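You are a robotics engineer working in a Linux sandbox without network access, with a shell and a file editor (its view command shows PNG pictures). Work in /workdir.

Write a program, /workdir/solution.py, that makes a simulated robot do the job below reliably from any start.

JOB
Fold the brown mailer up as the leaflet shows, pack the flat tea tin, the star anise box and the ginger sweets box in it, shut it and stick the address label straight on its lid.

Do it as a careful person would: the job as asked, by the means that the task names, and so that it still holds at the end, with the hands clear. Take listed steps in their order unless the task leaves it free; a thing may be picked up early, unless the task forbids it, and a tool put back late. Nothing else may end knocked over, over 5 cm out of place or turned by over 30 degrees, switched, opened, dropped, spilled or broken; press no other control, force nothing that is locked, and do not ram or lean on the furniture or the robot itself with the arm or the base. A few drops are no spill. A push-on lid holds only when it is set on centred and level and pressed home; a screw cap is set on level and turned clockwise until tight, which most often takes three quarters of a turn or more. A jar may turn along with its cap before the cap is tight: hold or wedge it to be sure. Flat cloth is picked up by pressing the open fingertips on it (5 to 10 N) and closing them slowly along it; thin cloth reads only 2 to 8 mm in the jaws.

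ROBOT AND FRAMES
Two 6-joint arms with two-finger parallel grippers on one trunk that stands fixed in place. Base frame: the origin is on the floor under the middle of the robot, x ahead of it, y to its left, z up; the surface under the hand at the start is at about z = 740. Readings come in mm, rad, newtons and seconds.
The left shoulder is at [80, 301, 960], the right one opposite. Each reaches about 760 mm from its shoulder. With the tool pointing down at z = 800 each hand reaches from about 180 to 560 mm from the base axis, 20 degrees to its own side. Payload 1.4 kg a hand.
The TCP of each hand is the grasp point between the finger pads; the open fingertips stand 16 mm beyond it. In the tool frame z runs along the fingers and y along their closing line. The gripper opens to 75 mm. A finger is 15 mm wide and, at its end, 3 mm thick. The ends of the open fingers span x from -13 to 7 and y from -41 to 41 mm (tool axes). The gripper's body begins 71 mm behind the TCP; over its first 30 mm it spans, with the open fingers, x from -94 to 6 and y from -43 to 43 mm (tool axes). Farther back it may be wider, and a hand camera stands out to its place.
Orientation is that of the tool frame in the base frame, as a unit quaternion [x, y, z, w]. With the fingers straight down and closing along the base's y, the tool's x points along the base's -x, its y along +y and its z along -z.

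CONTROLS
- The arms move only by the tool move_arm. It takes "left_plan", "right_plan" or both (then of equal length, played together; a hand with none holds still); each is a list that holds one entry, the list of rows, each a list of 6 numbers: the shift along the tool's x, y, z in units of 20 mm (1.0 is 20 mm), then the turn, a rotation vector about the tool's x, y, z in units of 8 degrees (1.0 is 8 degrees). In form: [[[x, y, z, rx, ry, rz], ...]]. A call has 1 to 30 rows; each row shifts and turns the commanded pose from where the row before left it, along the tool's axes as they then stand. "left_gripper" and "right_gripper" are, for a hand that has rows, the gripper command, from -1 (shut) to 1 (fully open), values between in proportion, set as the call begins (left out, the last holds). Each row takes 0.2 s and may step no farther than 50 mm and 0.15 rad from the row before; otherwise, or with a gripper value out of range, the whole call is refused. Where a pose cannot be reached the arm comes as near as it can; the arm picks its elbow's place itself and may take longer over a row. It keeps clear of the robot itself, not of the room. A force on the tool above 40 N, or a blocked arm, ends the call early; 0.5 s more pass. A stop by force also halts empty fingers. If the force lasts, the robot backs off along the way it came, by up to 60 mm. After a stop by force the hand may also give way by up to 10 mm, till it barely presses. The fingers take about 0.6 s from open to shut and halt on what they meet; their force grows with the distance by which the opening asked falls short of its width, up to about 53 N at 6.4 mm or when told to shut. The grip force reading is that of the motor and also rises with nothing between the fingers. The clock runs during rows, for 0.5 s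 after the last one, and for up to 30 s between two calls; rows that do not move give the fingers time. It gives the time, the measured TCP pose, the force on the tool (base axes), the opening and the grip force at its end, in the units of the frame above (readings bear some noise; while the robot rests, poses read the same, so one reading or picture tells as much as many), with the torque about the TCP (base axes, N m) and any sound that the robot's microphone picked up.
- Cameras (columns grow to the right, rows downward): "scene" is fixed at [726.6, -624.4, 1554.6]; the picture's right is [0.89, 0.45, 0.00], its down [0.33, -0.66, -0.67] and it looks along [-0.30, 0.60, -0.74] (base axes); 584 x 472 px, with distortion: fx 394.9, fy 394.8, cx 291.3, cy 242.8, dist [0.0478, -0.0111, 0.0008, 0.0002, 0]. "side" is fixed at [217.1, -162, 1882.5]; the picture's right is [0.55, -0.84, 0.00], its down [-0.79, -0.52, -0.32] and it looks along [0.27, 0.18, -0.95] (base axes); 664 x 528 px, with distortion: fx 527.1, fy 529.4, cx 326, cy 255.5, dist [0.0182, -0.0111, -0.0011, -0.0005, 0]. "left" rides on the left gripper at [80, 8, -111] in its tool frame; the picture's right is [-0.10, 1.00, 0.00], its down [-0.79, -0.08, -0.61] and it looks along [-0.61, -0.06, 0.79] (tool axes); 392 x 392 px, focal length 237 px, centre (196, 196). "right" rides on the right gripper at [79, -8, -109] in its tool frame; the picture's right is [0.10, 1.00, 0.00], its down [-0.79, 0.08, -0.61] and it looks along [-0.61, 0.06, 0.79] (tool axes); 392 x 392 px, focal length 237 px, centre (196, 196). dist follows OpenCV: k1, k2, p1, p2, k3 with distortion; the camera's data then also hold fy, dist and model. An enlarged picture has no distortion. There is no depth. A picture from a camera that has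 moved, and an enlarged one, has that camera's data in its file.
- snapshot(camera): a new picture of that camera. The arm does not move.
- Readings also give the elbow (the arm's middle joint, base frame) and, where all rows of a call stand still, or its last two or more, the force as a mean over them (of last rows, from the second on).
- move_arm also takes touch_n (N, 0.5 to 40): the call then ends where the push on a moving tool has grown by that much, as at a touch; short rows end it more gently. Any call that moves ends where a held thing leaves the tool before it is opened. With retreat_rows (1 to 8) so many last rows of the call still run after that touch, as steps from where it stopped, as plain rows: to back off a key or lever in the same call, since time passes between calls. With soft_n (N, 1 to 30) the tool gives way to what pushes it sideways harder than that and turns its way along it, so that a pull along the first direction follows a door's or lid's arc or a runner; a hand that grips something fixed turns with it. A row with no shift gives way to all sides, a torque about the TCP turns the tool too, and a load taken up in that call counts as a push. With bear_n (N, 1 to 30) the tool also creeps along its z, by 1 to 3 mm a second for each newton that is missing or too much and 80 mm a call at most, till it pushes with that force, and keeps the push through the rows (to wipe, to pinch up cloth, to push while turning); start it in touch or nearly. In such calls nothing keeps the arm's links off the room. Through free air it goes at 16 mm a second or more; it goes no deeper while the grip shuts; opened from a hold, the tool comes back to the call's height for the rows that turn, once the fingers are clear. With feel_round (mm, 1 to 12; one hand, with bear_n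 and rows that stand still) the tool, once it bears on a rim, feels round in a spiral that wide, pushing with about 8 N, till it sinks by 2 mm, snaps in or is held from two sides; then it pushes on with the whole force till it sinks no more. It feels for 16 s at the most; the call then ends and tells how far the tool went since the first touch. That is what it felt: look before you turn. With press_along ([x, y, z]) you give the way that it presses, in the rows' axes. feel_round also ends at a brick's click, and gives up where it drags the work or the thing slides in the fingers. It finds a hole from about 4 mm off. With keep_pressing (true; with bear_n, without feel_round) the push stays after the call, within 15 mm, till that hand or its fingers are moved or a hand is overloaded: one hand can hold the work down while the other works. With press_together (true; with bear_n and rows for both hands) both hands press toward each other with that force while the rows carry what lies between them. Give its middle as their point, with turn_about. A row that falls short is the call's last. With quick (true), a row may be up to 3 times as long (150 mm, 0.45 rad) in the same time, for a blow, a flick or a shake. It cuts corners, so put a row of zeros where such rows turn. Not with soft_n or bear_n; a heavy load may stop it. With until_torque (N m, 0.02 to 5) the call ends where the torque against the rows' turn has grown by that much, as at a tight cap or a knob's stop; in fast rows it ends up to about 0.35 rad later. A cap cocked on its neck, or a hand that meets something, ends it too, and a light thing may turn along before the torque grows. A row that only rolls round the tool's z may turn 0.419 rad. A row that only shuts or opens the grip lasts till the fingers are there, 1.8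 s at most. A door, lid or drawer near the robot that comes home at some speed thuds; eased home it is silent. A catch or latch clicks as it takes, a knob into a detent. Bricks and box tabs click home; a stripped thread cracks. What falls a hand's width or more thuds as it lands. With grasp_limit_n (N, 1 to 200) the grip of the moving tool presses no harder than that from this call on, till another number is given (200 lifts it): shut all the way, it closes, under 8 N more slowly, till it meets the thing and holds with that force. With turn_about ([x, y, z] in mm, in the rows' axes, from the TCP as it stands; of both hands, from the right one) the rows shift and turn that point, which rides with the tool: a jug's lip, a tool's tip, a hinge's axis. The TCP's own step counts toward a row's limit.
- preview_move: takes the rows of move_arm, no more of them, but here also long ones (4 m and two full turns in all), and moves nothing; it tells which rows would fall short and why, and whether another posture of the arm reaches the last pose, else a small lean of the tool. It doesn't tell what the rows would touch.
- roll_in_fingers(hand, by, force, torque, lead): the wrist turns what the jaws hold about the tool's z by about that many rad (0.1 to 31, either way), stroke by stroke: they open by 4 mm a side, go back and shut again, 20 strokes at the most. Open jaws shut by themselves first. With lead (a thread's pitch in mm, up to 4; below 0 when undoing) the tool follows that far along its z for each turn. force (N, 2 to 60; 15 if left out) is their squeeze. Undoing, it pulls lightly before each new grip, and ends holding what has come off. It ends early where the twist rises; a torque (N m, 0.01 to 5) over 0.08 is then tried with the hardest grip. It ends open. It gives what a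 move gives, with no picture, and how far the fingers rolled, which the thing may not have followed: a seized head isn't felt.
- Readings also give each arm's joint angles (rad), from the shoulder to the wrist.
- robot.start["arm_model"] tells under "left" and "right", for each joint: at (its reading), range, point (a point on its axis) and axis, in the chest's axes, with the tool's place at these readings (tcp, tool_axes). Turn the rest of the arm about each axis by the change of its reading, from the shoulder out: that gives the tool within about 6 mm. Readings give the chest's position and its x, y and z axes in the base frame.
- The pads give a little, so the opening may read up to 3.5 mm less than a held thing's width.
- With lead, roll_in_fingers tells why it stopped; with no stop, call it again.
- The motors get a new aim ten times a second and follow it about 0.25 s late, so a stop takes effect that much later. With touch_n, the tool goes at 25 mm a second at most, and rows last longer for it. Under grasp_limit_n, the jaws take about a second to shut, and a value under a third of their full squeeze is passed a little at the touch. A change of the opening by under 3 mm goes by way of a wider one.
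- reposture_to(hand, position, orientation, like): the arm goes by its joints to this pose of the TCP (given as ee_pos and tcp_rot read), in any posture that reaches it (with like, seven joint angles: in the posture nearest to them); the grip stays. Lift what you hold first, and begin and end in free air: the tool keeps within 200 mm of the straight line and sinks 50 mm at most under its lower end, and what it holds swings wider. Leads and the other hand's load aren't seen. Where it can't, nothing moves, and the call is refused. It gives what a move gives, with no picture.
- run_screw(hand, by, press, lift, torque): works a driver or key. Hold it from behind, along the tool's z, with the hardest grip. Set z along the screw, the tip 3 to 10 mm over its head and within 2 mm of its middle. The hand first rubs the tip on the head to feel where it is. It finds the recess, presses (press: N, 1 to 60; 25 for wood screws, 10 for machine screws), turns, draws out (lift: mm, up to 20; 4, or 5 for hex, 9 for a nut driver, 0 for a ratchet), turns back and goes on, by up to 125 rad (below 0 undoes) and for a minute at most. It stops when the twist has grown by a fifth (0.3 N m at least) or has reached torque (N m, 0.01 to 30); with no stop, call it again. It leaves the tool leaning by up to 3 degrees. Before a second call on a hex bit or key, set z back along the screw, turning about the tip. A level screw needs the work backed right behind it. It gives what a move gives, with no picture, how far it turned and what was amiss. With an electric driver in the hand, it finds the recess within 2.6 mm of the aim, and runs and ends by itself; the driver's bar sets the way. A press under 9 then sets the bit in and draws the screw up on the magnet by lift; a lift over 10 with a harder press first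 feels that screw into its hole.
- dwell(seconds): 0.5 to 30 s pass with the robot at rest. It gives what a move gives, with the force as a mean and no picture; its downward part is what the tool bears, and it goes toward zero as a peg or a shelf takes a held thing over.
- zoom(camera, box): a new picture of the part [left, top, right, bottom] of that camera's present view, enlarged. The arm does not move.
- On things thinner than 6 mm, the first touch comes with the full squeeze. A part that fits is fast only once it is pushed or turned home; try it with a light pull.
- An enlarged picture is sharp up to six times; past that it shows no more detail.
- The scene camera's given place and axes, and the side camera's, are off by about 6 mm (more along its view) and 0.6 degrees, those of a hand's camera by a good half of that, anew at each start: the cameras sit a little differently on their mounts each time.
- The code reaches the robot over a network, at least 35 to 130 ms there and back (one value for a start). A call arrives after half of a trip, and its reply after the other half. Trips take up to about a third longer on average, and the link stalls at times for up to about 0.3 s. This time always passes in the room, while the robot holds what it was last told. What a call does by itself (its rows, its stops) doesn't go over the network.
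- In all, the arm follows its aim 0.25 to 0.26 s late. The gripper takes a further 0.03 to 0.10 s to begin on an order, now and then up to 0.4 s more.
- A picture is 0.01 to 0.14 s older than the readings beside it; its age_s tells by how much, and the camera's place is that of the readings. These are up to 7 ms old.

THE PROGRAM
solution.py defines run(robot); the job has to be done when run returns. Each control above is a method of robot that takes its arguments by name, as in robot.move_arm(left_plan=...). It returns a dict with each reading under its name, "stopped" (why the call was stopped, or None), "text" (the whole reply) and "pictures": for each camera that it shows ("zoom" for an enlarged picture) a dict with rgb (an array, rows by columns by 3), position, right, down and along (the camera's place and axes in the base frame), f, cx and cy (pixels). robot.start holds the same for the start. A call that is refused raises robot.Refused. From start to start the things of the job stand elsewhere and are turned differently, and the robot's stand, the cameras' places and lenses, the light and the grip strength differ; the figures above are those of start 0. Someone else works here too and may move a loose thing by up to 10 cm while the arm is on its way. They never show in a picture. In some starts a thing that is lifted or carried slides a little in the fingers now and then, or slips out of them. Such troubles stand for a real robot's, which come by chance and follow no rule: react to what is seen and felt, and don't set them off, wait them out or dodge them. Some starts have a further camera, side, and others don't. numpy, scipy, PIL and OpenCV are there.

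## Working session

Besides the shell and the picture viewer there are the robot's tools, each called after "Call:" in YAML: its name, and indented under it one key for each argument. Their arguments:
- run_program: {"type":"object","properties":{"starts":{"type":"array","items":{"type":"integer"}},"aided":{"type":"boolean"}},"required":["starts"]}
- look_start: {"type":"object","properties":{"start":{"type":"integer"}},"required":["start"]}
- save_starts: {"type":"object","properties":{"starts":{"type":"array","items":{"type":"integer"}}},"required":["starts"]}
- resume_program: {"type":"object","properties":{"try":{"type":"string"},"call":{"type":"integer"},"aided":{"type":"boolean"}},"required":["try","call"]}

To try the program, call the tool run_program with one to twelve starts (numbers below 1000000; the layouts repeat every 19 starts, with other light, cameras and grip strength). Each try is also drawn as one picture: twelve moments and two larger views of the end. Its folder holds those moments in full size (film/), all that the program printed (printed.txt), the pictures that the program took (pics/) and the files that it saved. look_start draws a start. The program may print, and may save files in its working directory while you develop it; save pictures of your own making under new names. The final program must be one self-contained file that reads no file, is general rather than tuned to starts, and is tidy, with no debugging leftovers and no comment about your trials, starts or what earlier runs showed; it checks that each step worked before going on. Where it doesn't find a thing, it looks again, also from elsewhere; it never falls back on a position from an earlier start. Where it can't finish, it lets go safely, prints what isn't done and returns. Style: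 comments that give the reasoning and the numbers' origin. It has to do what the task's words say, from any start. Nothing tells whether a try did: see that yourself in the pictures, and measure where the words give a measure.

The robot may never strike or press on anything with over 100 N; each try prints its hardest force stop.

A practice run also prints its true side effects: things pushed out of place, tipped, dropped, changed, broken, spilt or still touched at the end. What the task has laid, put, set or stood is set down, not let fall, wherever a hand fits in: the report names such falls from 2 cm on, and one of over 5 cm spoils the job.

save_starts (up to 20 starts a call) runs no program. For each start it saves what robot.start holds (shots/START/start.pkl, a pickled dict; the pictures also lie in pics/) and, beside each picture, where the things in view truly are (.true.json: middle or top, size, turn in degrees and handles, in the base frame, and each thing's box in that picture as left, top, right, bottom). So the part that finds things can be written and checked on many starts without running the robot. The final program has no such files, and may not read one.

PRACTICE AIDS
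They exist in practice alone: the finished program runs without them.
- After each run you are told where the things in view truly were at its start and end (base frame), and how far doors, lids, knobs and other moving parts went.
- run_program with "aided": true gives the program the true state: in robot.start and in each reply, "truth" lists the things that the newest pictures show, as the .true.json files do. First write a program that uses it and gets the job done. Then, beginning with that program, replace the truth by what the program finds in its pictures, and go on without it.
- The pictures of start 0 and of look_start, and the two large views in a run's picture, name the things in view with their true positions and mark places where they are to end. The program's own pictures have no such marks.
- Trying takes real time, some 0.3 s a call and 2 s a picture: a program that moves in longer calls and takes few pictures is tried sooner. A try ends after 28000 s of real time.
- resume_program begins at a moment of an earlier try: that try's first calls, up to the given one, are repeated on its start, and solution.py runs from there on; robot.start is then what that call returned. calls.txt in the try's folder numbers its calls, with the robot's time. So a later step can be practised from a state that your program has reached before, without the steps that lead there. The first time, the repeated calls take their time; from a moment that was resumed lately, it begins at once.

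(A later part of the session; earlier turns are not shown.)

Call:
run_program:
  starts: [50,41,47,56,39,54]
  aided: true

```text
start 50: the program ran to its end; ended at 571 s after 277 calls; force stops 3, the hardest at 40 N; side effects: parcel right side is still touched; picture: runs/048_start50/film.png
truly, at the start (base frame, mm): brown mailer middle [344.0, 92.0, 741.0], turned -97.0 degrees; flat tea tin middle [301.0, 560.0, 748.0], turned -135.0 degrees; brown mailer inside top [348.0, 91.0, 743.0], turned -97.0 degrees; star anise box middle [436.0, 432.0, 748.0], turned 154.0 degrees; ginger sweets box middle [563.0, 283.0, 748.0], turned 60.0 degrees; address label middle [409.0, -266.0, 815.0], turned -65.0 degrees; brown mailer right front ear middle [239.0, -13.0, 741.0], turned to -0.0 degrees (shut 90.0, open 0.0); brown mailer right outer wall middle [329.0, -36.0, 741.0], turned to -0.0 degrees (shut 90.0, open 0.0); brown mailer right wall top middle [325.0, -73.0, 741.0], turned to 0.0 degrees (shut 90.0, open 0.0); brown mailer right inner wall middle [320.0, -110.0, 741.0], turned to 0.0 degrees (shut 90.0, open 0.0); brown mailer front wall middle [252.0, 102.0, 741.0], turned to 0.0 degrees (shut 90.0, open 0.0); brown mailer right back ear middle [422.0, -35.0, 741.0], turned to 0.0 degrees (shut 90.0, open 0.0); brown mailer back wall middle [437.0, 81.0, 741.0], turned to -0.0 degrees (shut 90.0, open 0.0); brown mailer left inner wall middle [368.0, 293.0, 741.0], turned to 0.0 degrees (shut 90.0, open 0.0); brown mailer left wall top middle [364.0, 256.0, 741.0], turned to 0.0 degrees (shut 90.0, open 0.0); brown mailer right lid wing middle [516.0, -37.0, 741.0], turned to 0.0 degrees (shut 90.0, open 0.0)
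truly, at the end (base frame, mm): brown mailer middle [510.0, 114.0, 741.0], turned -125.0 degrees; flat tea tin middle [301.0, 560.0, 748.0], turned -135.0 degrees; brown mailer inside top [513.0, 112.0, 743.0], turned -125.0 degrees; star anise box middle [548.0, 424.0, 748.0], turned 104.0 degrees; ginger sweets box middle [409.0, 501.0, 748.0], turned 121.0 degrees; address label middle [409.0, -266.0, 815.0], turned -65.0 degrees; brown mailer right outer wall middle [436.0, 9.0, 741.0], turned to -0.0 degrees (shut 90.0, open 0.0); brown mailer right wall top middle [415.0, -22.0, 741.0], turned to 0.3 degrees (shut 90.0, open 0.0); brown mailer right inner wall middle [393.0, -52.0, 742.0], turned to 0.1 degrees (shut 90.0, open 0.0); brown mailer right front ear middle [375.0, 67.0, 764.0], turned to -0.5 degrees (shut 90.0, open 0.0); brown mailer right back ear middle [512.0, -30.0, 762.0], turned to 0.3 degrees (shut 90.0, open 0.0); brown mailer front wall middle [441.0, 162.0, 765.0], turned to 42.3 degrees (shut 90.0, open 0.0); brown mailer back wall middle [580.0, 65.0, 763.0], turned to 39.0 degrees (shut 90.0, open 0.0); brown mailer right lid wing middle [577.0, -65.0, 821.0], turned to 0.1 degrees (shut 90.0, open 0.0); brown mailer lid middle [639.0, 23.0, 821.0], turned to -0.6 degrees (shut 90.0, open 0.0); label feeder middle [444.0, -250.0, 777.0], turned -65.0 degrees
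truly, parts that move: brown mailer right front ear turns from 90 (shut) to 0 (open) degrees: -0 at the start, -0.6 to 0.1 on the way, -0.5 at the end; brown mailer right outer wall turns from 90 (shut) to 0 (open) degrees: -0 at the start, -0.1 to 3 on the way, -0 at the end; brown mailer right wall top turns from 90 (shut) to 0 (open) degrees: 0 at the start, -0.1 to 1 on the way, 0.3 at the end; brown mailer right inner wall turns from 90 (shut) to 0 (open) degrees: 0 at the start, 0 to 0.2 on the way, 0.1 at the end; brown mailer front wall turns from 90 (shut) to 0 (open) degrees: 0 at the start, 0 to 80.2 on the way, 42.3 at the end; brown mailer right back ear turns from 90 (shut) to 0 (open) degrees: 0 at the start, 0 to 0.3 on the way, 0.3 at the end; brown mailer back wall turns from 90 (shut) to 0 (open) degrees: -0 at the start, -0.4 to 106.3 on the way, 39 at the end; brown mailer left inner wall turns from 90 (shut) to 0 (open) degrees: 0 at the start, 0 to 0 on the way, 0 at the end
tag 231606-1446
    l fold the lid cost max 19.6 at 2, mean 7.8
TROUBLE raise_walls the left hand has no room to fold the lid ['push_back', 'crease', 'sweep', 'stroke', 'checked']
#277 == end t=571: box 510,114,741 y-125 back=39 front=42 Lwing=13
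 real 818 cpu 38

start 41: the program ran to its end; ended at 384 s after 208 calls; force stops 2, the hardest at 41 N; side effects: none; picture: runs/048_start41/film.png
truly, at the start (base frame, mm): brown mailer middle [358.0, -37.0, 741.0], turned -121.0 degrees; flat tea tin middle [669.0, 366.0, 748.0], turned -148.0 degrees; brown mailer inside top [361.0, -39.0, 743.0], turned -121.0 degrees; star anise box middle [335.0, 222.0, 748.0], turned -156.0 degrees; ginger sweets box middle [485.0, 285.0, 748.0], turned -82.0 degrees; address label middle [328.0, -391.0, 815.0], turned -99.0 degrees; brown mailer right outer wall middle [293.0, -147.0, 741.0], turned to -0.0 degrees (shut 90.0, open 0.0); brown mailer right wall top middle [273.0, -180.0, 741.0], turned to 0.0 degrees (shut 90.0, open 0.0); brown mailer right back ear middle [378.0, -184.0, 741.0], turned to 0.0 degrees (shut 90.0, open 0.0); brown mailer right front ear middle [219.0, -90.0, 741.0], turned to -0.0 degrees (shut 90.0, open 0.0); brown mailer right inner wall middle [255.0, -212.0, 741.0], turned to 0.0 degrees (shut 90.0, open 0.0); brown mailer back wall middle [439.0, -85.0, 741.0], turned to -0.0 degrees (shut 90.0, open 0.0); brown mailer front wall middle [278.0, 10.0, 741.0], turned to 0.0 degrees (shut 90.0, open 0.0); brown mailer right lid wing middle [463.0, -225.0, 741.0], turned to 0.0 degrees (shut 90.0, open 0.0); brown mailer lid middle [518.0, -132.0, 741.0], turned to -0.0 degrees (shut 90.0, open 0.0); brown mailer left outer wall middle [423.0, 73.0, 741.0], turned to -0.0 degrees (shut 90.0, open 0.0)
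truly, at the end (base frame, mm): brown mailer middle [433.0, 88.0, 742.0], turned -93.0 degrees; flat tea tin middle [453.0, 464.0, 748.0], turned -68.0 degrees; brown mailer inside top [437.0, 88.0, 743.0], turned -93.0 degrees; star anise box middle [335.0, 446.0, 748.0], turned -64.0 degrees; ginger sweets box middle [532.0, 386.0, 748.0], turned -81.0 degrees; address label middle [328.0, -391.0, 815.0], turned -99.0 degrees; brown mailer right front ear middle [335.0, -24.0, 742.0], turned to 0.1 degrees (shut 90.0, open 0.0); brown mailer left front ear middle [346.0, 208.0, 742.0], turned to 0.0 degrees (shut 90.0, open 0.0); brown mailer right wall top middle [425.0, -78.0, 742.0], turned to 0.6 degrees (shut 90.0, open 0.0); brown mailer right outer wall middle [427.0, -40.0, 741.0], turned to -0.0 degrees (shut 90.0, open 0.0); brown mailer right inner wall middle [424.0, -115.0, 742.0], turned to -0.0 degrees (shut 90.0, open 0.0); brown mailer left wall top middle [440.0, 254.0, 742.0], turned to 0.4 degrees (shut 90.0, open 0.0); brown mailer left inner wall middle [442.0, 291.0, 742.0], turned to -0.0 degrees (shut 90.0, open 0.0); brown mailer front wall middle [340.0, 92.0, 742.0], turned to 0.1 degrees (shut 90.0, open 0.0); brown mailer left outer wall middle [439.0, 216.0, 741.0], turned to -0.0 degrees (shut 90.0, open 0.0); brown mailer right back ear middle [520.0, -32.0, 742.0], turned to 0.2 degrees (shut 90.0, open 0.0)
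truly, parts that move: brown mailer right outer wall turns from 90 (shut) to 0 (open) degrees: -0 at the start, -0.1 to 0.1 on the way, -0 at the end; brown mailer right wall top turns from 90 (shut) to 0 (open) degrees: 0 at the start, 0 to 0.7 on the way, 0.6 at the end; brown mailer right back ear turns from 90 (shut) to 0 (open) degrees: 0 at the start, 0 to 0.2 on the way, 0.2 at the end; brown mailer right front ear turns from 90 (shut) to 0 (open) degrees: -0 at the start, -0 to 0.1 on the way, 0.1 at the end; brown mailer right inner wall turns from 90 (shut) to 0 (open) degrees: 0 at the start, 0 to 0 on the way, -0 at the end; brown mailer back wall turns from 90 (shut) to 0 (open) degrees: -0 at the start, -0 to -0 on the way, -0 at the end; brown mailer front wall turns from 90 (shut) to 0 (open) degrees: 0 at the start, 0 to 0.2 on the way, 0.1 at the end; brown mailer right lid wing turns from 90 (shut) to 0 (open) degrees: 0 at the start, 0 to 0.1 on the way, 0.1 at the end
tag 231606-1048
#207 look: box 433,88,742 y-93
TROUBLE lay_out the blank did not slide to the work place []
#208 == end t=384: box 433,88,742 y-93
 real 532 cpu 21

start 47: the program ran to its end; ended at 474 s after 242 calls; force stops 1, the hardest at 40 N; side effects: parcel lid is still touched; picture: runs/048_start47/film.png
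truly, at the start (base frame, mm): brown mailer middle [420.0, -100.0, 741.0], turned -52.0 degrees; flat tea tin middle [385.0, 172.0, 748.0], turned -117.0 degrees; brown mailer inside top [423.0, -98.0, 743.0], turned -52.0 degrees; star anise box middle [449.0, 340.0, 748.0], turned 46.0 degrees; ginger sweets box middle [513.0, 212.0, 748.0], turned 125.0 degrees; address label middle [355.0, -408.0, 815.0], turned -52.0 degrees; brown mailer front wall middle [346.0, -158.0, 741.0], turned to 0.0 degrees (shut 90.0, open 0.0); brown mailer left front ear middle [275.0, -66.0, 741.0], turned to -0.0 degrees (shut 90.0, open 0.0); brown mailer left outer wall middle [341.0, 0.0, 741.0], turned to -0.0 degrees (shut 90.0, open 0.0); brown mailer right front ear middle [419.0, -249.0, 741.0], turned to -0.0 degrees (shut 90.0, open 0.0); brown mailer left wall top middle [317.0, 30.0, 741.0], turned to -0.0 degrees (shut 90.0, open 0.0); brown mailer right outer wall middle [499.0, -201.0, 741.0], turned to -0.0 degrees (shut 90.0, open 0.0); brown mailer left inner wall middle [294.0, 59.0, 741.0], turned to 0.0 degrees (shut 90.0, open 0.0); brown mailer back wall middle [493.0, -42.0, 741.0], turned to -0.0 degrees (shut 90.0, open 0.0); label feeder middle [385.0, -385.0, 777.0], turned -52.0 degrees; brown mailer left back ear middle [420.0, 48.0, 741.0], turned to 0.0 degrees (shut 90.0, open 0.0)
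truly, at the end (base frame, mm): brown mailer middle [429.0, 87.0, 742.0], turned -78.0 degrees; flat tea tin middle [340.0, 442.0, 748.0], turned -64.0 degrees; brown mailer inside top [433.0, 88.0, 743.0], turned -78.0 degrees; star anise box middle [519.0, 382.0, 748.0], turned 100.0 degrees; ginger sweets box middle [460.0, 484.0, 748.0], turned 114.0 degrees; address label middle [355.0, -408.0, 815.0], turned -52.0 degrees; brown mailer lid middle [610.0, 126.0, 741.0], turned to 0.0 degrees (shut 90.0, open 0.0); brown mailer right lid wing middle [633.0, 21.0, 742.0], turned to 0.2 degrees (shut 90.0, open 0.0); brown mailer back wall middle [521.0, 107.0, 741.0], turned to -0.0 degrees (shut 90.0, open 0.0); brown mailer right back ear middle [544.0, -7.0, 742.0], turned to 0.2 degrees (shut 90.0, open 0.0); brown mailer tuck flap middle [697.0, 145.0, 742.0], turned to 0.1 degrees (shut 90.0, open 0.0); brown mailer left lid wing middle [588.0, 231.0, 742.0], turned to 0.4 degrees (shut 90.0, open 0.0); brown mailer left back ear middle [495.0, 220.0, 742.0], turned to 0.3 degrees (shut 90.0, open 0.0); brown mailer right outer wall middle [456.0, -38.0, 741.0], turned to 0.0 degrees (shut 90.0, open 0.0); brown mailer right wall top middle [464.0, -75.0, 742.0], turned to 0.7 degrees (shut 90.0, open 0.0); brown mailer right inner wall middle [472.0, -112.0, 742.0], turned to -0.1 degrees (shut 90.0, open 0.0)
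truly, parts that move: brown mailer front wall turns from 90 (shut) to 0 (open) degrees: 0 at the start, 0 to 0.2 on the way, 0.2 at the end; brown mailer left front ear turns from 90 (shut) to 0 (open) degrees: -0 at the start, -0 to -0 on the way, 0 at the end; brown mailer left outer wall turns from 90 (shut) to 0 (open) degrees: -0 at the start, -0.1 to 0.1 on the way, -0 at the end; brown mailer right front ear turns from 90 (shut) to 0 (open) degrees: -0 at the start, -0 to 0.1 on the way, 0.1 at the end; brown mailer left wall top turns from 90 (shut) to 0 (open) degrees: -0 at the start, -0.1 to 0.8 on the way, 0.6 at the end; brown mailer right outer wall turns from 90 (shut) to 0 (open) degrees: -0 at the start, -0 to -0 on the way, 0 at the end; brown mailer left inner wall turns from 90 (shut) to 0 (open) degrees: 0 at the start, -0.1 to 0.1 on the way, -0 at the end; brown mailer back wall turns from 90 (shut) to 0 (open) degrees: -0 at the start, -0 to 0.1 on the way, -0 at the end
tag 231605-1553
#241 look:
TROUBLE raise_walls no edge of the blank came off the table ['lift_wing']
#242 == end t=474: box 429,87,742 y-78
 real 719 cpu 22

start 56: the program ran to its end; ended at 425 s after 229 calls; force stops 0; side effects: none; picture: runs/048_start56/film.png
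truly, at the start (base frame, mm): brown mailer middle [496.0, 230.0, 741.0], turned 164.0 degrees; flat tea tin middle [309.0, 488.0, 748.0], turned -35.0 degrees; brown mailer inside top [495.0, 226.0, 743.0], turned 164.0 degrees; star anise box middle [415.0, 584.0, 748.0], turned 31.0 degrees; ginger sweets box middle [548.0, 422.0, 748.0], turned -14.0 degrees; address label middle [504.0, -234.0, 815.0], turned -108.0 degrees; brown mailer right lid wing middle [340.0, 82.0, 741.0], turned to 0.0 degrees (shut 90.0, open 0.0); brown mailer right front ear middle [410.0, 351.0, 741.0], turned to -0.0 degrees (shut 90.0, open 0.0); brown mailer right inner wall middle [301.0, 287.0, 741.0], turned to 0.0 degrees (shut 90.0, open 0.0); brown mailer right wall top middle [337.0, 276.0, 741.0], turned to 0.0 degrees (shut 90.0, open 0.0); brown mailer tuck flap middle [419.0, -33.0, 741.0], turned to -0.0 degrees (shut 90.0, open 0.0); brown mailer right outer wall middle [373.0, 266.0, 741.0], turned to -0.0 degrees (shut 90.0, open 0.0); brown mailer lid middle [444.0, 52.0, 741.0], turned to -0.0 degrees (shut 90.0, open 0.0); brown mailer right back ear middle [358.0, 174.0, 741.0], turned to 0.0 degrees (shut 90.0, open 0.0); brown mailer back wall middle [470.0, 140.0, 741.0], turned to -0.0 degrees (shut 90.0, open 0.0); brown mailer front wall middle [522.0, 319.0, 741.0], turned to 0.0 degrees (shut 90.0, open 0.0)
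truly, at the end (base frame, mm): brown mailer middle [430.0, 113.0, 742.0], turned -83.0 degrees; flat tea tin middle [309.0, 488.0, 748.0], turned -35.0 degrees; brown mailer inside top [434.0, 113.0, 743.0], turned -83.0 degrees; star anise box middle [415.0, 584.0, 748.0], turned 31.0 degrees; ginger sweets box middle [299.0, 607.0, 748.0], turned -39.0 degrees; address label middle [504.0, -234.0, 815.0], turned -108.0 degrees; brown mailer left front ear middle [325.0, 218.0, 742.0], turned to 0.3 degrees (shut 90.0, open 0.0); brown mailer right front ear middle [352.0, -14.0, 742.0], turned to 0.0 degrees (shut 90.0, open 0.0); brown mailer left wall top middle [410.0, 277.0, 742.0], turned to 0.4 degrees (shut 90.0, open 0.0); brown mailer left inner wall middle [406.0, 314.0, 742.0], turned to -0.0 degrees (shut 90.0, open 0.0); brown mailer left outer wall middle [415.0, 240.0, 742.0], turned to -0.0 degrees (shut 90.0, open 0.0); brown mailer right wall top middle [449.0, -52.0, 742.0], turned to 0.7 degrees (shut 90.0, open 0.0); brown mailer right outer wall middle [444.0, -14.0, 742.0], turned to -0.0 degrees (shut 90.0, open 0.0); brown mailer right inner wall middle [453.0, -89.0, 742.0], turned to 0.0 degrees (shut 90.0, open 0.0); brown mailer front wall middle [337.0, 102.0, 742.0], turned to 0.2 degrees (shut 90.0, open 0.0); brown mailer left back ear middle [508.0, 239.0, 742.0], turned to 0.4 degrees (shut 90.0, open 0.0)
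truly, parts that move: brown mailer right lid wing turns from 90 (shut) to 0 (open) degrees: 0 at the start, -0.1 to 0.2 on the way, 0.2 at the end; brown mailer right front ear turns from 90 (shut) to 0 (open) degrees: -0 at the start, -0 to -0 on the way, 0 at the end; brown mailer right inner wall turns from 90 (shut) to 0 (open) degrees: 0 at the start, 0 to 0.4 on the way, 0 at the end; brown mailer right wall top turns from 90 (shut) to 0 (open) degrees: 0 at the start, -0.3 to 0.8 on the way, 0.7 at the end; brown mailer tuck flap turns from 90 (shut) to 0 (open) degrees: -0 at the start, -0 to 0.4 on the way, 0.4 at the end; brown mailer right outer wall turns from 90 (shut) to 0 (open) degrees: -0 at the start, -0.1 to -0 on the way, -0 at the end; brown mailer lid turns from 90 (shut) to 0 (open) degrees: -0 at the start, -0.2 to -0 on the way, 0 at the end; brown mailer right back ear turns from 90 (shut) to 0 (open) degrees: 0 at the start, 0 to 0.3 on the way, 0.3 at the end
tag 231605-3252
#228 look: box 430,113,742 y-83
TROUBLE lay_out the blank did not slide to the work place []
#229 == end t=425: box 430,113,742 y-83
 real 653 cpu 23

start 39: the program ran to its end; ended at 802 s after 380 calls; force stops 0; side effects: parcel left inner is still touched; picture: runs/048_start39/film.png
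truly, at the start (base frame, mm): brown mailer middle [340.0, 54.0, 741.0], turned -105.0 degrees; flat tea tin middle [249.0, 297.0, 748.0], turned 73.0 degrees; brown mailer inside top [344.0, 53.0, 743.0], turned -105.0 degrees; star anise box middle [394.0, 399.0, 748.0], turned 59.0 degrees; ginger sweets box middle [534.0, 285.0, 748.0], turned 117.0 degrees; address label middle [298.0, -366.0, 815.0], turned -94.0 degrees; brown mailer left inner wall middle [392.0, 251.0, 741.0], turned to 0.0 degrees (shut 90.0, open 0.0); brown mailer left wall top middle [382.0, 215.0, 741.0], turned to 0.0 degrees (shut 90.0, open 0.0); brown mailer right front ear middle [221.0, -35.0, 741.0], turned to -0.0 degrees (shut 90.0, open 0.0); brown mailer right outer wall middle [307.0, -69.0, 741.0], turned to -0.0 degrees (shut 90.0, open 0.0); brown mailer front wall middle [250.0, 78.0, 741.0], turned to 0.0 degrees (shut 90.0, open 0.0); brown mailer right wall top middle [297.0, -106.0, 741.0], turned to 0.0 degrees (shut 90.0, open 0.0); brown mailer left outer wall middle [372.0, 178.0, 741.0], turned to -0.0 degrees (shut 90.0, open 0.0); brown mailer left front ear middle [280.0, 190.0, 741.0], turned to -0.0 degrees (shut 90.0, open 0.0); brown mailer right inner wall middle [288.0, -142.0, 741.0], turned to 0.0 degrees (shut 90.0, open 0.0); brown mailer right back ear middle [399.0, -82.0, 741.0], turned to 0.0 degrees (shut 90.0, open 0.0)
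truly, at the end (base frame, mm): brown mailer middle [391.0, 21.0, 741.0], turned -80.0 degrees; flat tea tin middle [606.0, 376.0, 748.0], turned 98.0 degrees; brown mailer inside top [394.0, 22.0, 743.0], turned -80.0 degrees; star anise box middle [346.0, 437.0, 748.0], turned 116.0 degrees; ginger sweets box middle [465.0, 438.0, 748.0], turned 110.0 degrees; address label middle [298.0, -366.0, 815.0], turned -94.0 degrees; brown mailer left wall top middle [363.0, 177.0, 772.0], turned to 36.0 degrees (shut 90.0, open 0.0); brown mailer left inner wall middle [361.0, 186.0, 808.0], turned to 17.6 degrees (shut 90.0, open 0.0); brown mailer back wall middle [466.0, 34.0, 771.0], turned to 59.3 degrees (shut 90.0, open 0.0); brown mailer left outer wall middle [369.0, 144.0, 756.0], turned to 23.8 degrees (shut 90.0, open 0.0); brown mailer left back ear middle [427.0, 125.0, 783.0], turned to 77.0 degrees (shut 90.0, open 0.0); brown mailer left front ear middle [337.0, 108.0, 778.0], turned to 79.3 degrees (shut 90.0, open 0.0); brown mailer right back ear middle [479.0, -80.0, 774.0], turned to 15.8 degrees (shut 90.0, open 0.0); brown mailer front wall middle [328.0, 10.0, 775.0], turned to 82.0 degrees (shut 90.0, open 0.0); brown mailer lid middle [512.0, 43.0, 850.0], turned to -0.0 degrees (shut 90.0, open 0.0); brown mailer right front ear middle [370.0, -80.0, 778.0], turned to 76.0 degrees (shut 90.0, open 0.0)
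truly, parts that move: brown mailer left inner wall turns from 90 (shut) to 0 (open) degrees: 0 at the start, -0.1 to 34.4 on the way, 17.6 at the end; brown mailer left wall top turns from 90 (shut) to 0 (open) degrees: 0 at the start, 0 to 61.8 on the way, 36 at the end; brown mailer right front ear turns from 90 (shut) to 0 (open) degrees: -0 at the start, -12.1 to 130.8 on the way, 76 at the end; brown mailer right outer wall turns from 90 (shut) to 0 (open) degrees: -0 at the start, -0.1 to 10.3 on the way, 7.2 at the end; brown mailer front wall turns from 90 (shut) to 0 (open) degrees: 0 at the start, 0 to 142.2 on the way, 82 at the end; brown mailer right wall top turns from 90 (shut) to 0 (open) degrees: 0 at the start, 0 to 1.4 on the way, 0.8 at the end; brown mailer left outer wall turns from 90 (shut) to 0 (open) degrees: -0 at the start, -0.1 to 90.4 on the way, 23.8 at the end; brown mailer left front ear turns from 90 (shut) to 0 (open) degrees: -0 at the start, -12.1 to 135.9 on the way, 79.3 at the end
tag 231605-8606
#378 wiped: box 386,29,745 y-77 tilt3 back=58 Lliner=28 Lrim=53 Lwall=9 |l tip -98,-24,22 err 7,18,7 F 1,2,3 op 2.5
TROUBLE fold_left the left liner's tabs did not click into their slots ['roll_liner']
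#380 == end t=802: box 391,21,741 y-80 back=59 front=82 LBear=77 LFear=79 Lliner=18 Lrim=36 Lwall=24 Lwing=36 RBear=16 RFear=76 Rwall=7 Rwing=-1
 real 1464 cpu 54

start 54: the program ran to its end; ended at 311 s after 156 calls; force stops 0; side effects: none; picture: runs/048_start54/film.png
truly, at the start (base frame, mm): brown mailer middle [362.0, -35.0, 741.0], turned -116.0 degrees; flat tea tin middle [620.0, 282.0, 748.0], turned 18.0 degrees; brown mailer inside top [366.0, -36.0, 743.0], turned -116.0 degrees; star anise box middle [306.0, 282.0, 748.0], turned 158.0 degrees; ginger sweets box middle [665.0, 58.0, 748.0], turned -6.0 degrees; address label middle [294.0, -424.0, 815.0], turned -66.0 degrees; brown mailer left front ear middle [330.0, 110.0, 741.0], turned to -0.0 degrees (shut 90.0, open 0.0); brown mailer right outer wall middle [306.0, -150.0, 741.0], turned to -0.0 degrees (shut 90.0, open 0.0); brown mailer right wall top middle [290.0, -184.0, 741.0], turned to 0.0 degrees (shut 90.0, open 0.0); brown mailer right front ear middle [229.0, -99.0, 741.0], turned to -0.0 degrees (shut 90.0, open 0.0); brown mailer right back ear middle [395.0, -179.0, 741.0], turned to 0.0 degrees (shut 90.0, open 0.0); brown mailer left outer wall middle [418.0, 81.0, 741.0], turned to -0.0 degrees (shut 90.0, open 0.0); brown mailer front wall middle [278.0, 6.0, 741.0], turned to 0.0 degrees (shut 90.0, open 0.0); brown mailer right inner wall middle [274.0, -218.0, 741.0], turned to 0.0 degrees (shut 90.0, open 0.0); brown mailer left wall top middle [434.0, 115.0, 741.0], turned to 0.0 degrees (shut 90.0, open 0.0); brown mailer back wall middle [446.0, -75.0, 741.0], turned to -0.0 degrees (shut 90.0, open 0.0)
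truly, at the end (base frame, mm): brown mailer middle [362.0, -35.0, 741.0], turned -116.0 degrees; flat tea tin middle [620.0, 282.0, 748.0], turned 18.0 degrees; brown mailer inside top [366.0, -36.0, 743.0], turned -116.0 degrees; star anise box middle [344.0, 442.0, 748.0], turned 117.0 degrees; ginger sweets box middle [665.0, 58.0, 748.0], turned -6.0 degrees; address label middle [294.0, -424.0, 815.0], turned -66.0 degrees; brown mailer front wall middle [278.0, 6.0, 741.0], turned to 0.0 degrees (shut 90.0, open 0.0); brown mailer right front ear middle [229.0, -99.0, 741.0], turned to -0.0 degrees (shut 90.0, open 0.0); brown mailer right outer wall middle [306.0, -150.0, 741.0], turned to -0.0 degrees (shut 90.0, open 0.0); brown mailer back wall middle [446.0, -75.0, 741.0], turned to -0.0 degrees (shut 90.0, open 0.0); brown mailer right back ear middle [395.0, -179.0, 741.0], turned to 0.0 degrees (shut 90.0, open 0.0); brown mailer left front ear middle [330.0, 110.0, 741.0], turned to -0.0 degrees (shut 90.0, open 0.0); brown mailer left outer wall middle [418.0, 81.0, 741.0], turned to -0.0 degrees (shut 90.0, open 0.0); brown mailer left back ear middle [496.0, 30.0, 741.0], turned to 0.0 degrees (shut 90.0, open 0.0); brown mailer left wall top middle [434.0, 115.0, 741.0], turned to 0.0 degrees (shut 90.0, open 0.0); brown mailer lid middle [529.0, -115.0, 741.0], turned to -0.0 degrees (shut 90.0, open 0.0)
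truly, parts that move: brown mailer left front ear turns from 90 (shut) to 0 (open) degrees: -0 at the start, -0 to -0 on the way, -0 at the end; brown mailer right outer wall turns from 90 (shut) to 0 (open) degrees: -0 at the start, -0 to -0 on the way, -0 at the end; brown mailer right wall top turns from 90 (shut) to 0 (open) degrees: 0 at the start, 0 to 0 on the way, 0 at the end; brown mailer right front ear turns from 90 (shut) to 0 (open) degrees: -0 at the start, -0 to -0 on the way, -0 at the end; brown mailer right back ear turns from 90 (shut) to 0 (open) degrees: 0 at the start, 0 to 0 on the way, 0 at the end; brown mailer left outer wall turns from 90 (shut) to 0 (open) degrees: -0 at the start, -0 to -0 on the way, -0 at the end; brown mailer front wall turns from 90 (shut) to 0 (open) degrees: 0 at the start, 0 to 0 on the way, 0 at the end; brown mailer right inner wall turns from 90 (shut) to 0 (open) degrees: 0 at the start, 0 to 0 on the way, 0 at the end
tag 231605-5071
    found flat t err 2,-2,4 sh 12,0,53,54
TROUBLE lay_out the flat tea tin could not be picked up ['clear_table', 'transfer', 'take']
#156 == end t=310: box 362,-35,741 y-116
 real 410 cpu 21
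```

```bash
cd /workdir && ls && wc -l src/*.py exp/dev.py exp/a.py && cat exp/a.py && cat exp/dev.py
```

```text
__pycache__
dry.py
dry2.py
ed.py
exp
lib.py
looks
mk.sh
mont.py
old
pics
runs
shots
solution.py
src
st.py
start0
state
state_old
tr.py
v
zs.sh
    10 src/00_head.py
   118 src/10_geom.py
    76 src/20_mailer.py
   108 src/30_vision.py
    97 src/35_things.py
   105 src/40_arm.py
   122 src/45_room.py
   192 src/50_rig.py
   170 src/55_sight.py
   162 src/60_hands.py
   163 src/65_goods.py
   189 src/70_fold.py
    62 src/75_lid.py
    95 src/78_label.py
    69 src/80_job.py
   146 exp/dev.py
    16 exp/a.py
  1900 total
class J(Aided,Job): pass
STEPS='get_bearings lay_out raise_walls turn_ears_in fold_left fold_right pack_goods shut stick_label'.split()
def run(robot):
    out=sys.stdout; sys.stdout=open('log.txt','w',buffering=1); t0=time.time()
    try: go(robot)
    except Exception: print(traceback.format_exc()[-900:])
    sys.stdout=out; L=open('log.txt').read().split('\n'); print('\n'.join(L[:1]+L[-4:]),'real %.0f cpu %.0f'%(time.time()-t0,time.process_time()))
def go(robot,first=None,last='stick_label'):
    rig=begin(robot,J); QUIET.update(['under','path','lag','pry','push','up','set','lid','drawn','fixed'])
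    print('tag',rig.tag)
    for s in STEPS[STEPS.index(first or getattr(rig,'next',STEPS[0])):STEPS.index(last)+1]:
        try: getattr(rig,s)()
        except Trouble as e: print('TROUBLE',s,e,[f.name for f in traceback.extract_tb(e.__traceback__)][2:]); break
        if s=='get_bearings': print(' '.join(rig.learnt))
        rig.next=(STEPS+[None])[STEPS.index(s)+1]; mark(rig,s)
    mark(rig,'end')

# ======== development harness
import sys,traceback,pickle,time,os,glob,io,itertools
np.set_printoptions(suppress=True,precision=1,linewidth=200)
NAMES={'front wall':'front','back wall':'back','lid':'lid','tuck flap':'flap'}
for s_ in('left','right'): NAMES.update({s_+' outer wall':s_+' wall',s_+' wall top':s_+' rim',s_+' inner wall':s_+' liner',s_+' lid wing':s_+' wing',s_+' front ear':s_+' front ear',s_+' back ear':s_+' back ear'})
DRY=False; RIG=None; QUIET=set(); PEEK=set(); ANG={}
class Spy:
    """logs calls; keeps the last truth"""
    def __init__(s,robot): s._r=robot; s.start=robot.start; s.Refused=robot.Refused; s.last=robot.start; s.n=0; s.t=robot.start.get('time',0); s.hook=None; s.seen=[]; s.things={t['name']:t for t in robot.start.get('truth',[])}
    def __getattr__(s,name):
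        def f(**kw):
            if s.hook: s.hook()
            r=getattr(s._r,name)(**kw); s.n+=1
            s.seen=r.get('truth',[]); s.things.update({t['name']:t for t in s.seen})
            if 'left_ee_pos' in r and name not in('snapshot','zoom'):
                s.last=r; s.t=r['time']; ANG.update(truth(RIG)[1])
                ex=[l for l in r['text'].split('\n') if l and not l.startswith(('left_','right_','chest','time','stops so far')) and 'joints allow' not in l]
                if ex: print(f'  #{s.n}',' | '.join(ex).replace(' (the readings are from after the stop); the commanded pose is now the measured one','')[:200])
            return r
        return f
def truth(rig):
    ang={};B=None
    for t in rig.robot.last.get('truth',[]):
        if t['name']=='brown mailer': B=t
        elif t['name'][13:] in NAMES: ang[NAMES[t['name'][13:]]]=t['now']
    return B,ang
def thing(rig,name): return next((t for t in rig.robot.last.get('truth',[]) if name in t['name']),None)
def true_place(rig):
    t,ang=truth(rig); F=folded(ang)
    if t is None: return rig.place
    P=[(np.zeros(2),t['centre'][:2])]
    for u in rig.robot.last['truth']:
        n=NAMES.get(u['name'][13:])
        if n:
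            p=PANELS[n][0]; ok=True
            while p!='floor': ok&=p in ang; p=PANELS[p][0]
            if ok: P.append((apply(F[n],(*PANELS[n][1],1.4))[:2]+(apply(F[n],[0,{'ear':94.3*(-1 if 'front' in n else 1),'ing':184.3}.get(n[-3:],0),0])-apply(F[n],[0,0,0]))[:2],u['pivot'][:2]))
    a=np.array([p[0] for p in P]);b=np.array([p[1] for p in P])
    r=least_squares(lambda x:np.r_[(apply(level_pose(x[0],x[1],0,x[2]),np.c_[a,0*a[:,0]])[:,:2]-b).ravel(),wrap(x[2]-t['yaw'])],[*t['centre'][:2],t['yaw']])
    return level_pose(r.x[0],r.x[1],740,r.x[2])
def short(n): return ''.join(w[0].upper() for w in n.split()[:-1])+n.split()[-1]
def fmt(v): return ','.join('%.0f'%x for x in v)
TOLD={}
def tell(rig,label='',side=None,full=False):
    if DRY: return
    t,ang=truth(rig); s=f'#{rig.robot.n} {label}:'
    if t:
        b=f" box {fmt(t['centre'])} y{t['yaw']:.0f}"+(f" tilt{t['tilt']}" if t['tilt'] else '')
        if full or b.replace('742','741')!=TOLD.get('box'): s+=b
        TOLD['box']=b.replace('742','741')
    for n,a in sorted(ANG.items()):
        if abs(a-(0 if full else TOLD.get(n,0)))>=1: s+=f' {short(n)}={a:.0f}'; TOLD[n]=a
    for h in ([side] if isinstance(side,str) else side or []):
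        a=rig.arms[h]; B=inverse(rig.place)
        s+=f' |{h[0]} tip {fmt(apply(B@a.pose,TIP))} err {fmt(apply(B@a.pose,TIP)-apply(B@a.goal,TIP))} F {fmt(B[:3,:3]@a.force)}'+(f' op {a.opening}' if a.opening else '')
    print(s)
def stance(T):
    z=T[:3,2]; hd=heading(z); dip=np.degrees(np.arcsin(-z[2])); A=aimed((0,0,0),hd,dip)
    return '%.0f/%.0f/%.0f'%(hd,dip,np.degrees(np.arctan2(T[:3,0]@A[:3,1],T[:3,0]@A[:3,0])))
def note(label,*a):
    if label in PEEK and not DRY: peek(RIG)
    if label in QUIET: return
    if label=='path': print('   ',' '.join(k for k,_ in itertools.groupby(map(stance,a[0]))),*([] if max(a[3])<3 else ['WHY',why(a[1],a[0][np.argmax(a[3])],RIG.obstacles(a[1],*a[2][np.argmax(a[3])]),*a[4:])]))
    elif label=='views': dump(RIG,a[0],a[1])
    elif label=='learn': RIG.__dict__.setdefault('learnt',[]).append('%s%.0f/%.1f'%(a[0][0],*a[1]))
    elif label=='found':
        t=RIG.robot.things.get({'feeder':'address label','leaflet':'mailer leaflet'}.get(a[0],a[0])); e=np.r_[(a[1]@(LEAFLET_SHEET if a[0]=='leaflet' else np.eye(4)))[:2,3],heading(a[1][:3,0])]
        if t: e-=[*t['centre'][:2],t['yaw']]; e[2]=wrap(e[2],LOOKS[a[0]].period)
        print('    found',a[0][:6],'err' if t else 'at',fmt(e),'sh',fmt(a[2]*100))
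    elif label=='plan':
        if max(a[2])>1.5: print('   ',a[0][0],a[1],'cost max %.1f at %d, mean %.1f'%(max(a[2]),np.argmax(a[2]),np.mean(a[2])))
    elif len(a)==1 and isinstance(a[0],(str,tuple)) and (a[0] in SIDES or a[0]==SIDES): tell(RIG,label,a[0])
    else: print('   ',label,*a)
def zoom_at(rig,name,P,rad):
    v=rig.fixed[name]; u=v.project(P); w=v.K[0,0]*rad/np.linalg.norm(P-v.camera[:3,3]); H,W=v.shape
    return rig.robot.zoom(camera=name,box=[float(np.clip(x,0,m)) for x,m in zip([u[0]-w*1.24,u[1]-w,u[0]+w*1.24,u[1]+w],[W,H,W,H])])
def peek(rig,p=(0,20,70),rad=200,cams=('scene',)):
    for c in cams: zoom_at(rig,c,apply(rig.place,p),rad)
def key(r): return '%.1f_%s_%s'%(r['time'],'_'.join('%.0f'%x for x in r['left_ee_pos']),'_'.join('%.0f'%x for x in r['right_ee_pos']))
def freeze(o):
    if isinstance(o,dict): return {k:freeze(v) for k,v in o.items()}
    if isinstance(o,(list,tuple)): return type(o)(map(freeze,o))
    if type(o).__name__ in('Arm','View','Prism'): return {'__c':type(o).__name__,**freeze({k:v for k,v in o.__dict__.items() if k not in('rgb','tones')})}
    return o
def thaw(o):
    if isinstance(o,dict):
        d={k:thaw(v) for k,v in o.items()}
        if '__c' not in d: return d
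        c=globals()[d.pop('__c')]; x=c.__new__(c); x.__dict__.update(d); return x
    if isinstance(o,(list,tuple)): return type(o)(map(thaw,o))
    return o
def begin(robot,cls):
    global RIG
    spy=Spy(robot); RIG=rig=cls(spy); rig.resumed=False; rig.tag=time.strftime('%d%H%M')+'-%04d'%(abs(int(np.sum(robot.start['pictures']['scene']['position'])*10))%10000 if 'scene' in robot.start.get('pictures',{}) else 0)
    if robot.start.get('time',1)>0:
        r=robot.start; want=np.r_[r['time']*3,r['left_ee_pos'],r['right_ee_pos']]
        fs=glob.glob('/workdir/state/%d.*.pkl'%(r['time']-.45))+glob.glob('/workdir/state/%d.*.pkl'%(r['time']+.45))
        fs=sorted(fs or glob.glob('/workdir/state/*.pkl'),key=os.path.getmtime)[::-1]
        d=[np.abs(np.array([float(x) for x in os.path.basename(f)[:-4].split('_')])*[3,1,1,1,1,1,1]-want).max() for f in fs]
        n,st=pickle.load(open(fs[int(np.argmin(d))],'rb')); spy.n=n
        if min(d)>1: print('resumed at call',n,'time',r['time'],'mismatch %.1f'%min(d))
        st=thaw(st); ANG.update(st.pop('ANG')); TOLD.update(ANG); st.pop('last_reply'); rig.__dict__.update(st); rig.resumed=True
    done=set()
    def hook(force=False):
        k=key(spy.last)
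        if DRY or spy.last is robot.start or (k in done and not force): return
        done.add(k)
        st=freeze({k:v for k,v in rig.__dict__.items() if k not in('robot','heard')})
        st['last_reply']={k:v for k,v in spy.last.items() if k!='text'}; st['ANG']=ANG; pickle.dump((spy.n,st),open(f'/workdir/state/{k}.pkl','wb'))
    spy.hook=hook
    return rig
def mark(rig,label='mark'):
    rig.call('dwell',seconds=0.5); rig.robot.hook(); tell(rig,'== '+label+' t=%.0f'%rig.robot.t,full=label=='end')
def aimed(tip,hd,dip,roll=0): return hand(tip,toward(hd,-dip),toward(hd,90-dip))@turn(Z,roll,TIP)
LOOKN=[0]
def dump(rig,kind,views,**more):
    if DRY: return
    os.makedirs('/workdir/looks',exist_ok=True)
    vs=[{'K':v.K,'camera':v.camera,'given':v.given,'png':cv2.imencode('.png',np.clip(v.rgb*.8,0,255).astype(np.uint8))[1],'mask':np.packbits(np.isnan(v.tones[...,0]))} for v in views]
    pickle.dump({'views':vs,'table':rig.table_seen,'things':rig.things,**more},open(f'/workdir/looks/{rig.tag}_{rig.robot.n:04d}_{kind}.pkl','wb'))
def undump(f):
    d=pickle.load(open(f,'rb')); V=[]
    for s in d['views']:
        v=View.__new__(View); v.K,v.camera,v.given=s['K'],s['camera'],s['given']; v.rgb=cv2.imdecode(s['png'],1).astype(np.float32)/.8
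        v.size=np.array(v.rgb.shape[1::-1]); v.tones=tones(cv2.GaussianBlur(v.rgb,(0,0),.7)); v.tones[np.unpackbits(s['mask'])[:v.rgb.size//3].reshape(v.rgb.shape[:2])>0]=np.nan; V.append(v)
    d['views']=V; return d
class Aided:
    def look(self,expected={},slid=5,stay=None):
        self.angles={**self.angles,**expected}
        for h in SIDES:
            if h not in self.holding and h!=stay: self.park(h)
        if DRY: return
        views=[]; seen={}; prior=self.place,dict(self.angles)
        for c in [*SIDES,*self.fixed]:
            views.append(self.hand_view(c) if c in SIDES else self.fixed_view(c,apply(self.place,(0,50,60)),290))
            seen.update({t['name']:t for t in self.robot.seen})
        self.robot.last['truth']=list({**{t['name']:t for t in self.robot.last['truth']},**seen}.values())
        t,ang=truth(self); ANG.update(ang); self.angles.update(ang); self.place=true_place(self); tell(self,'look')
        dump(self,'look',views,prior=prior,expected=expected,slid=slid,place=self.place,angles=dict(self.angles),fresh=list(ang),tilt=t and t['tilt'],holding=list(self.holding),who=sys._getframe(1).f_code.co_name)
def why(side,T,obstacles,opening=0):
    m,r=arm_balls(side,T,opening); s=f'{stance(T)} room {joints_for(side,T)[1]:.0f}'
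    for n,o in obstacles.items():
        c=o.distance(m)-r; i=np.argmin(np.where(c<0,c,c/ELBOW_ROOM))
        if c[i]<0.5*ELBOW_ROOM[i]: s+=f' | {n} {c[i]:.0f}@'+(fmt(HAND_BALLS[i,[0,2]]) if i<len(HAND_BALLS) else f'arm{i-len(HAND_BALLS)}')
    return s
```

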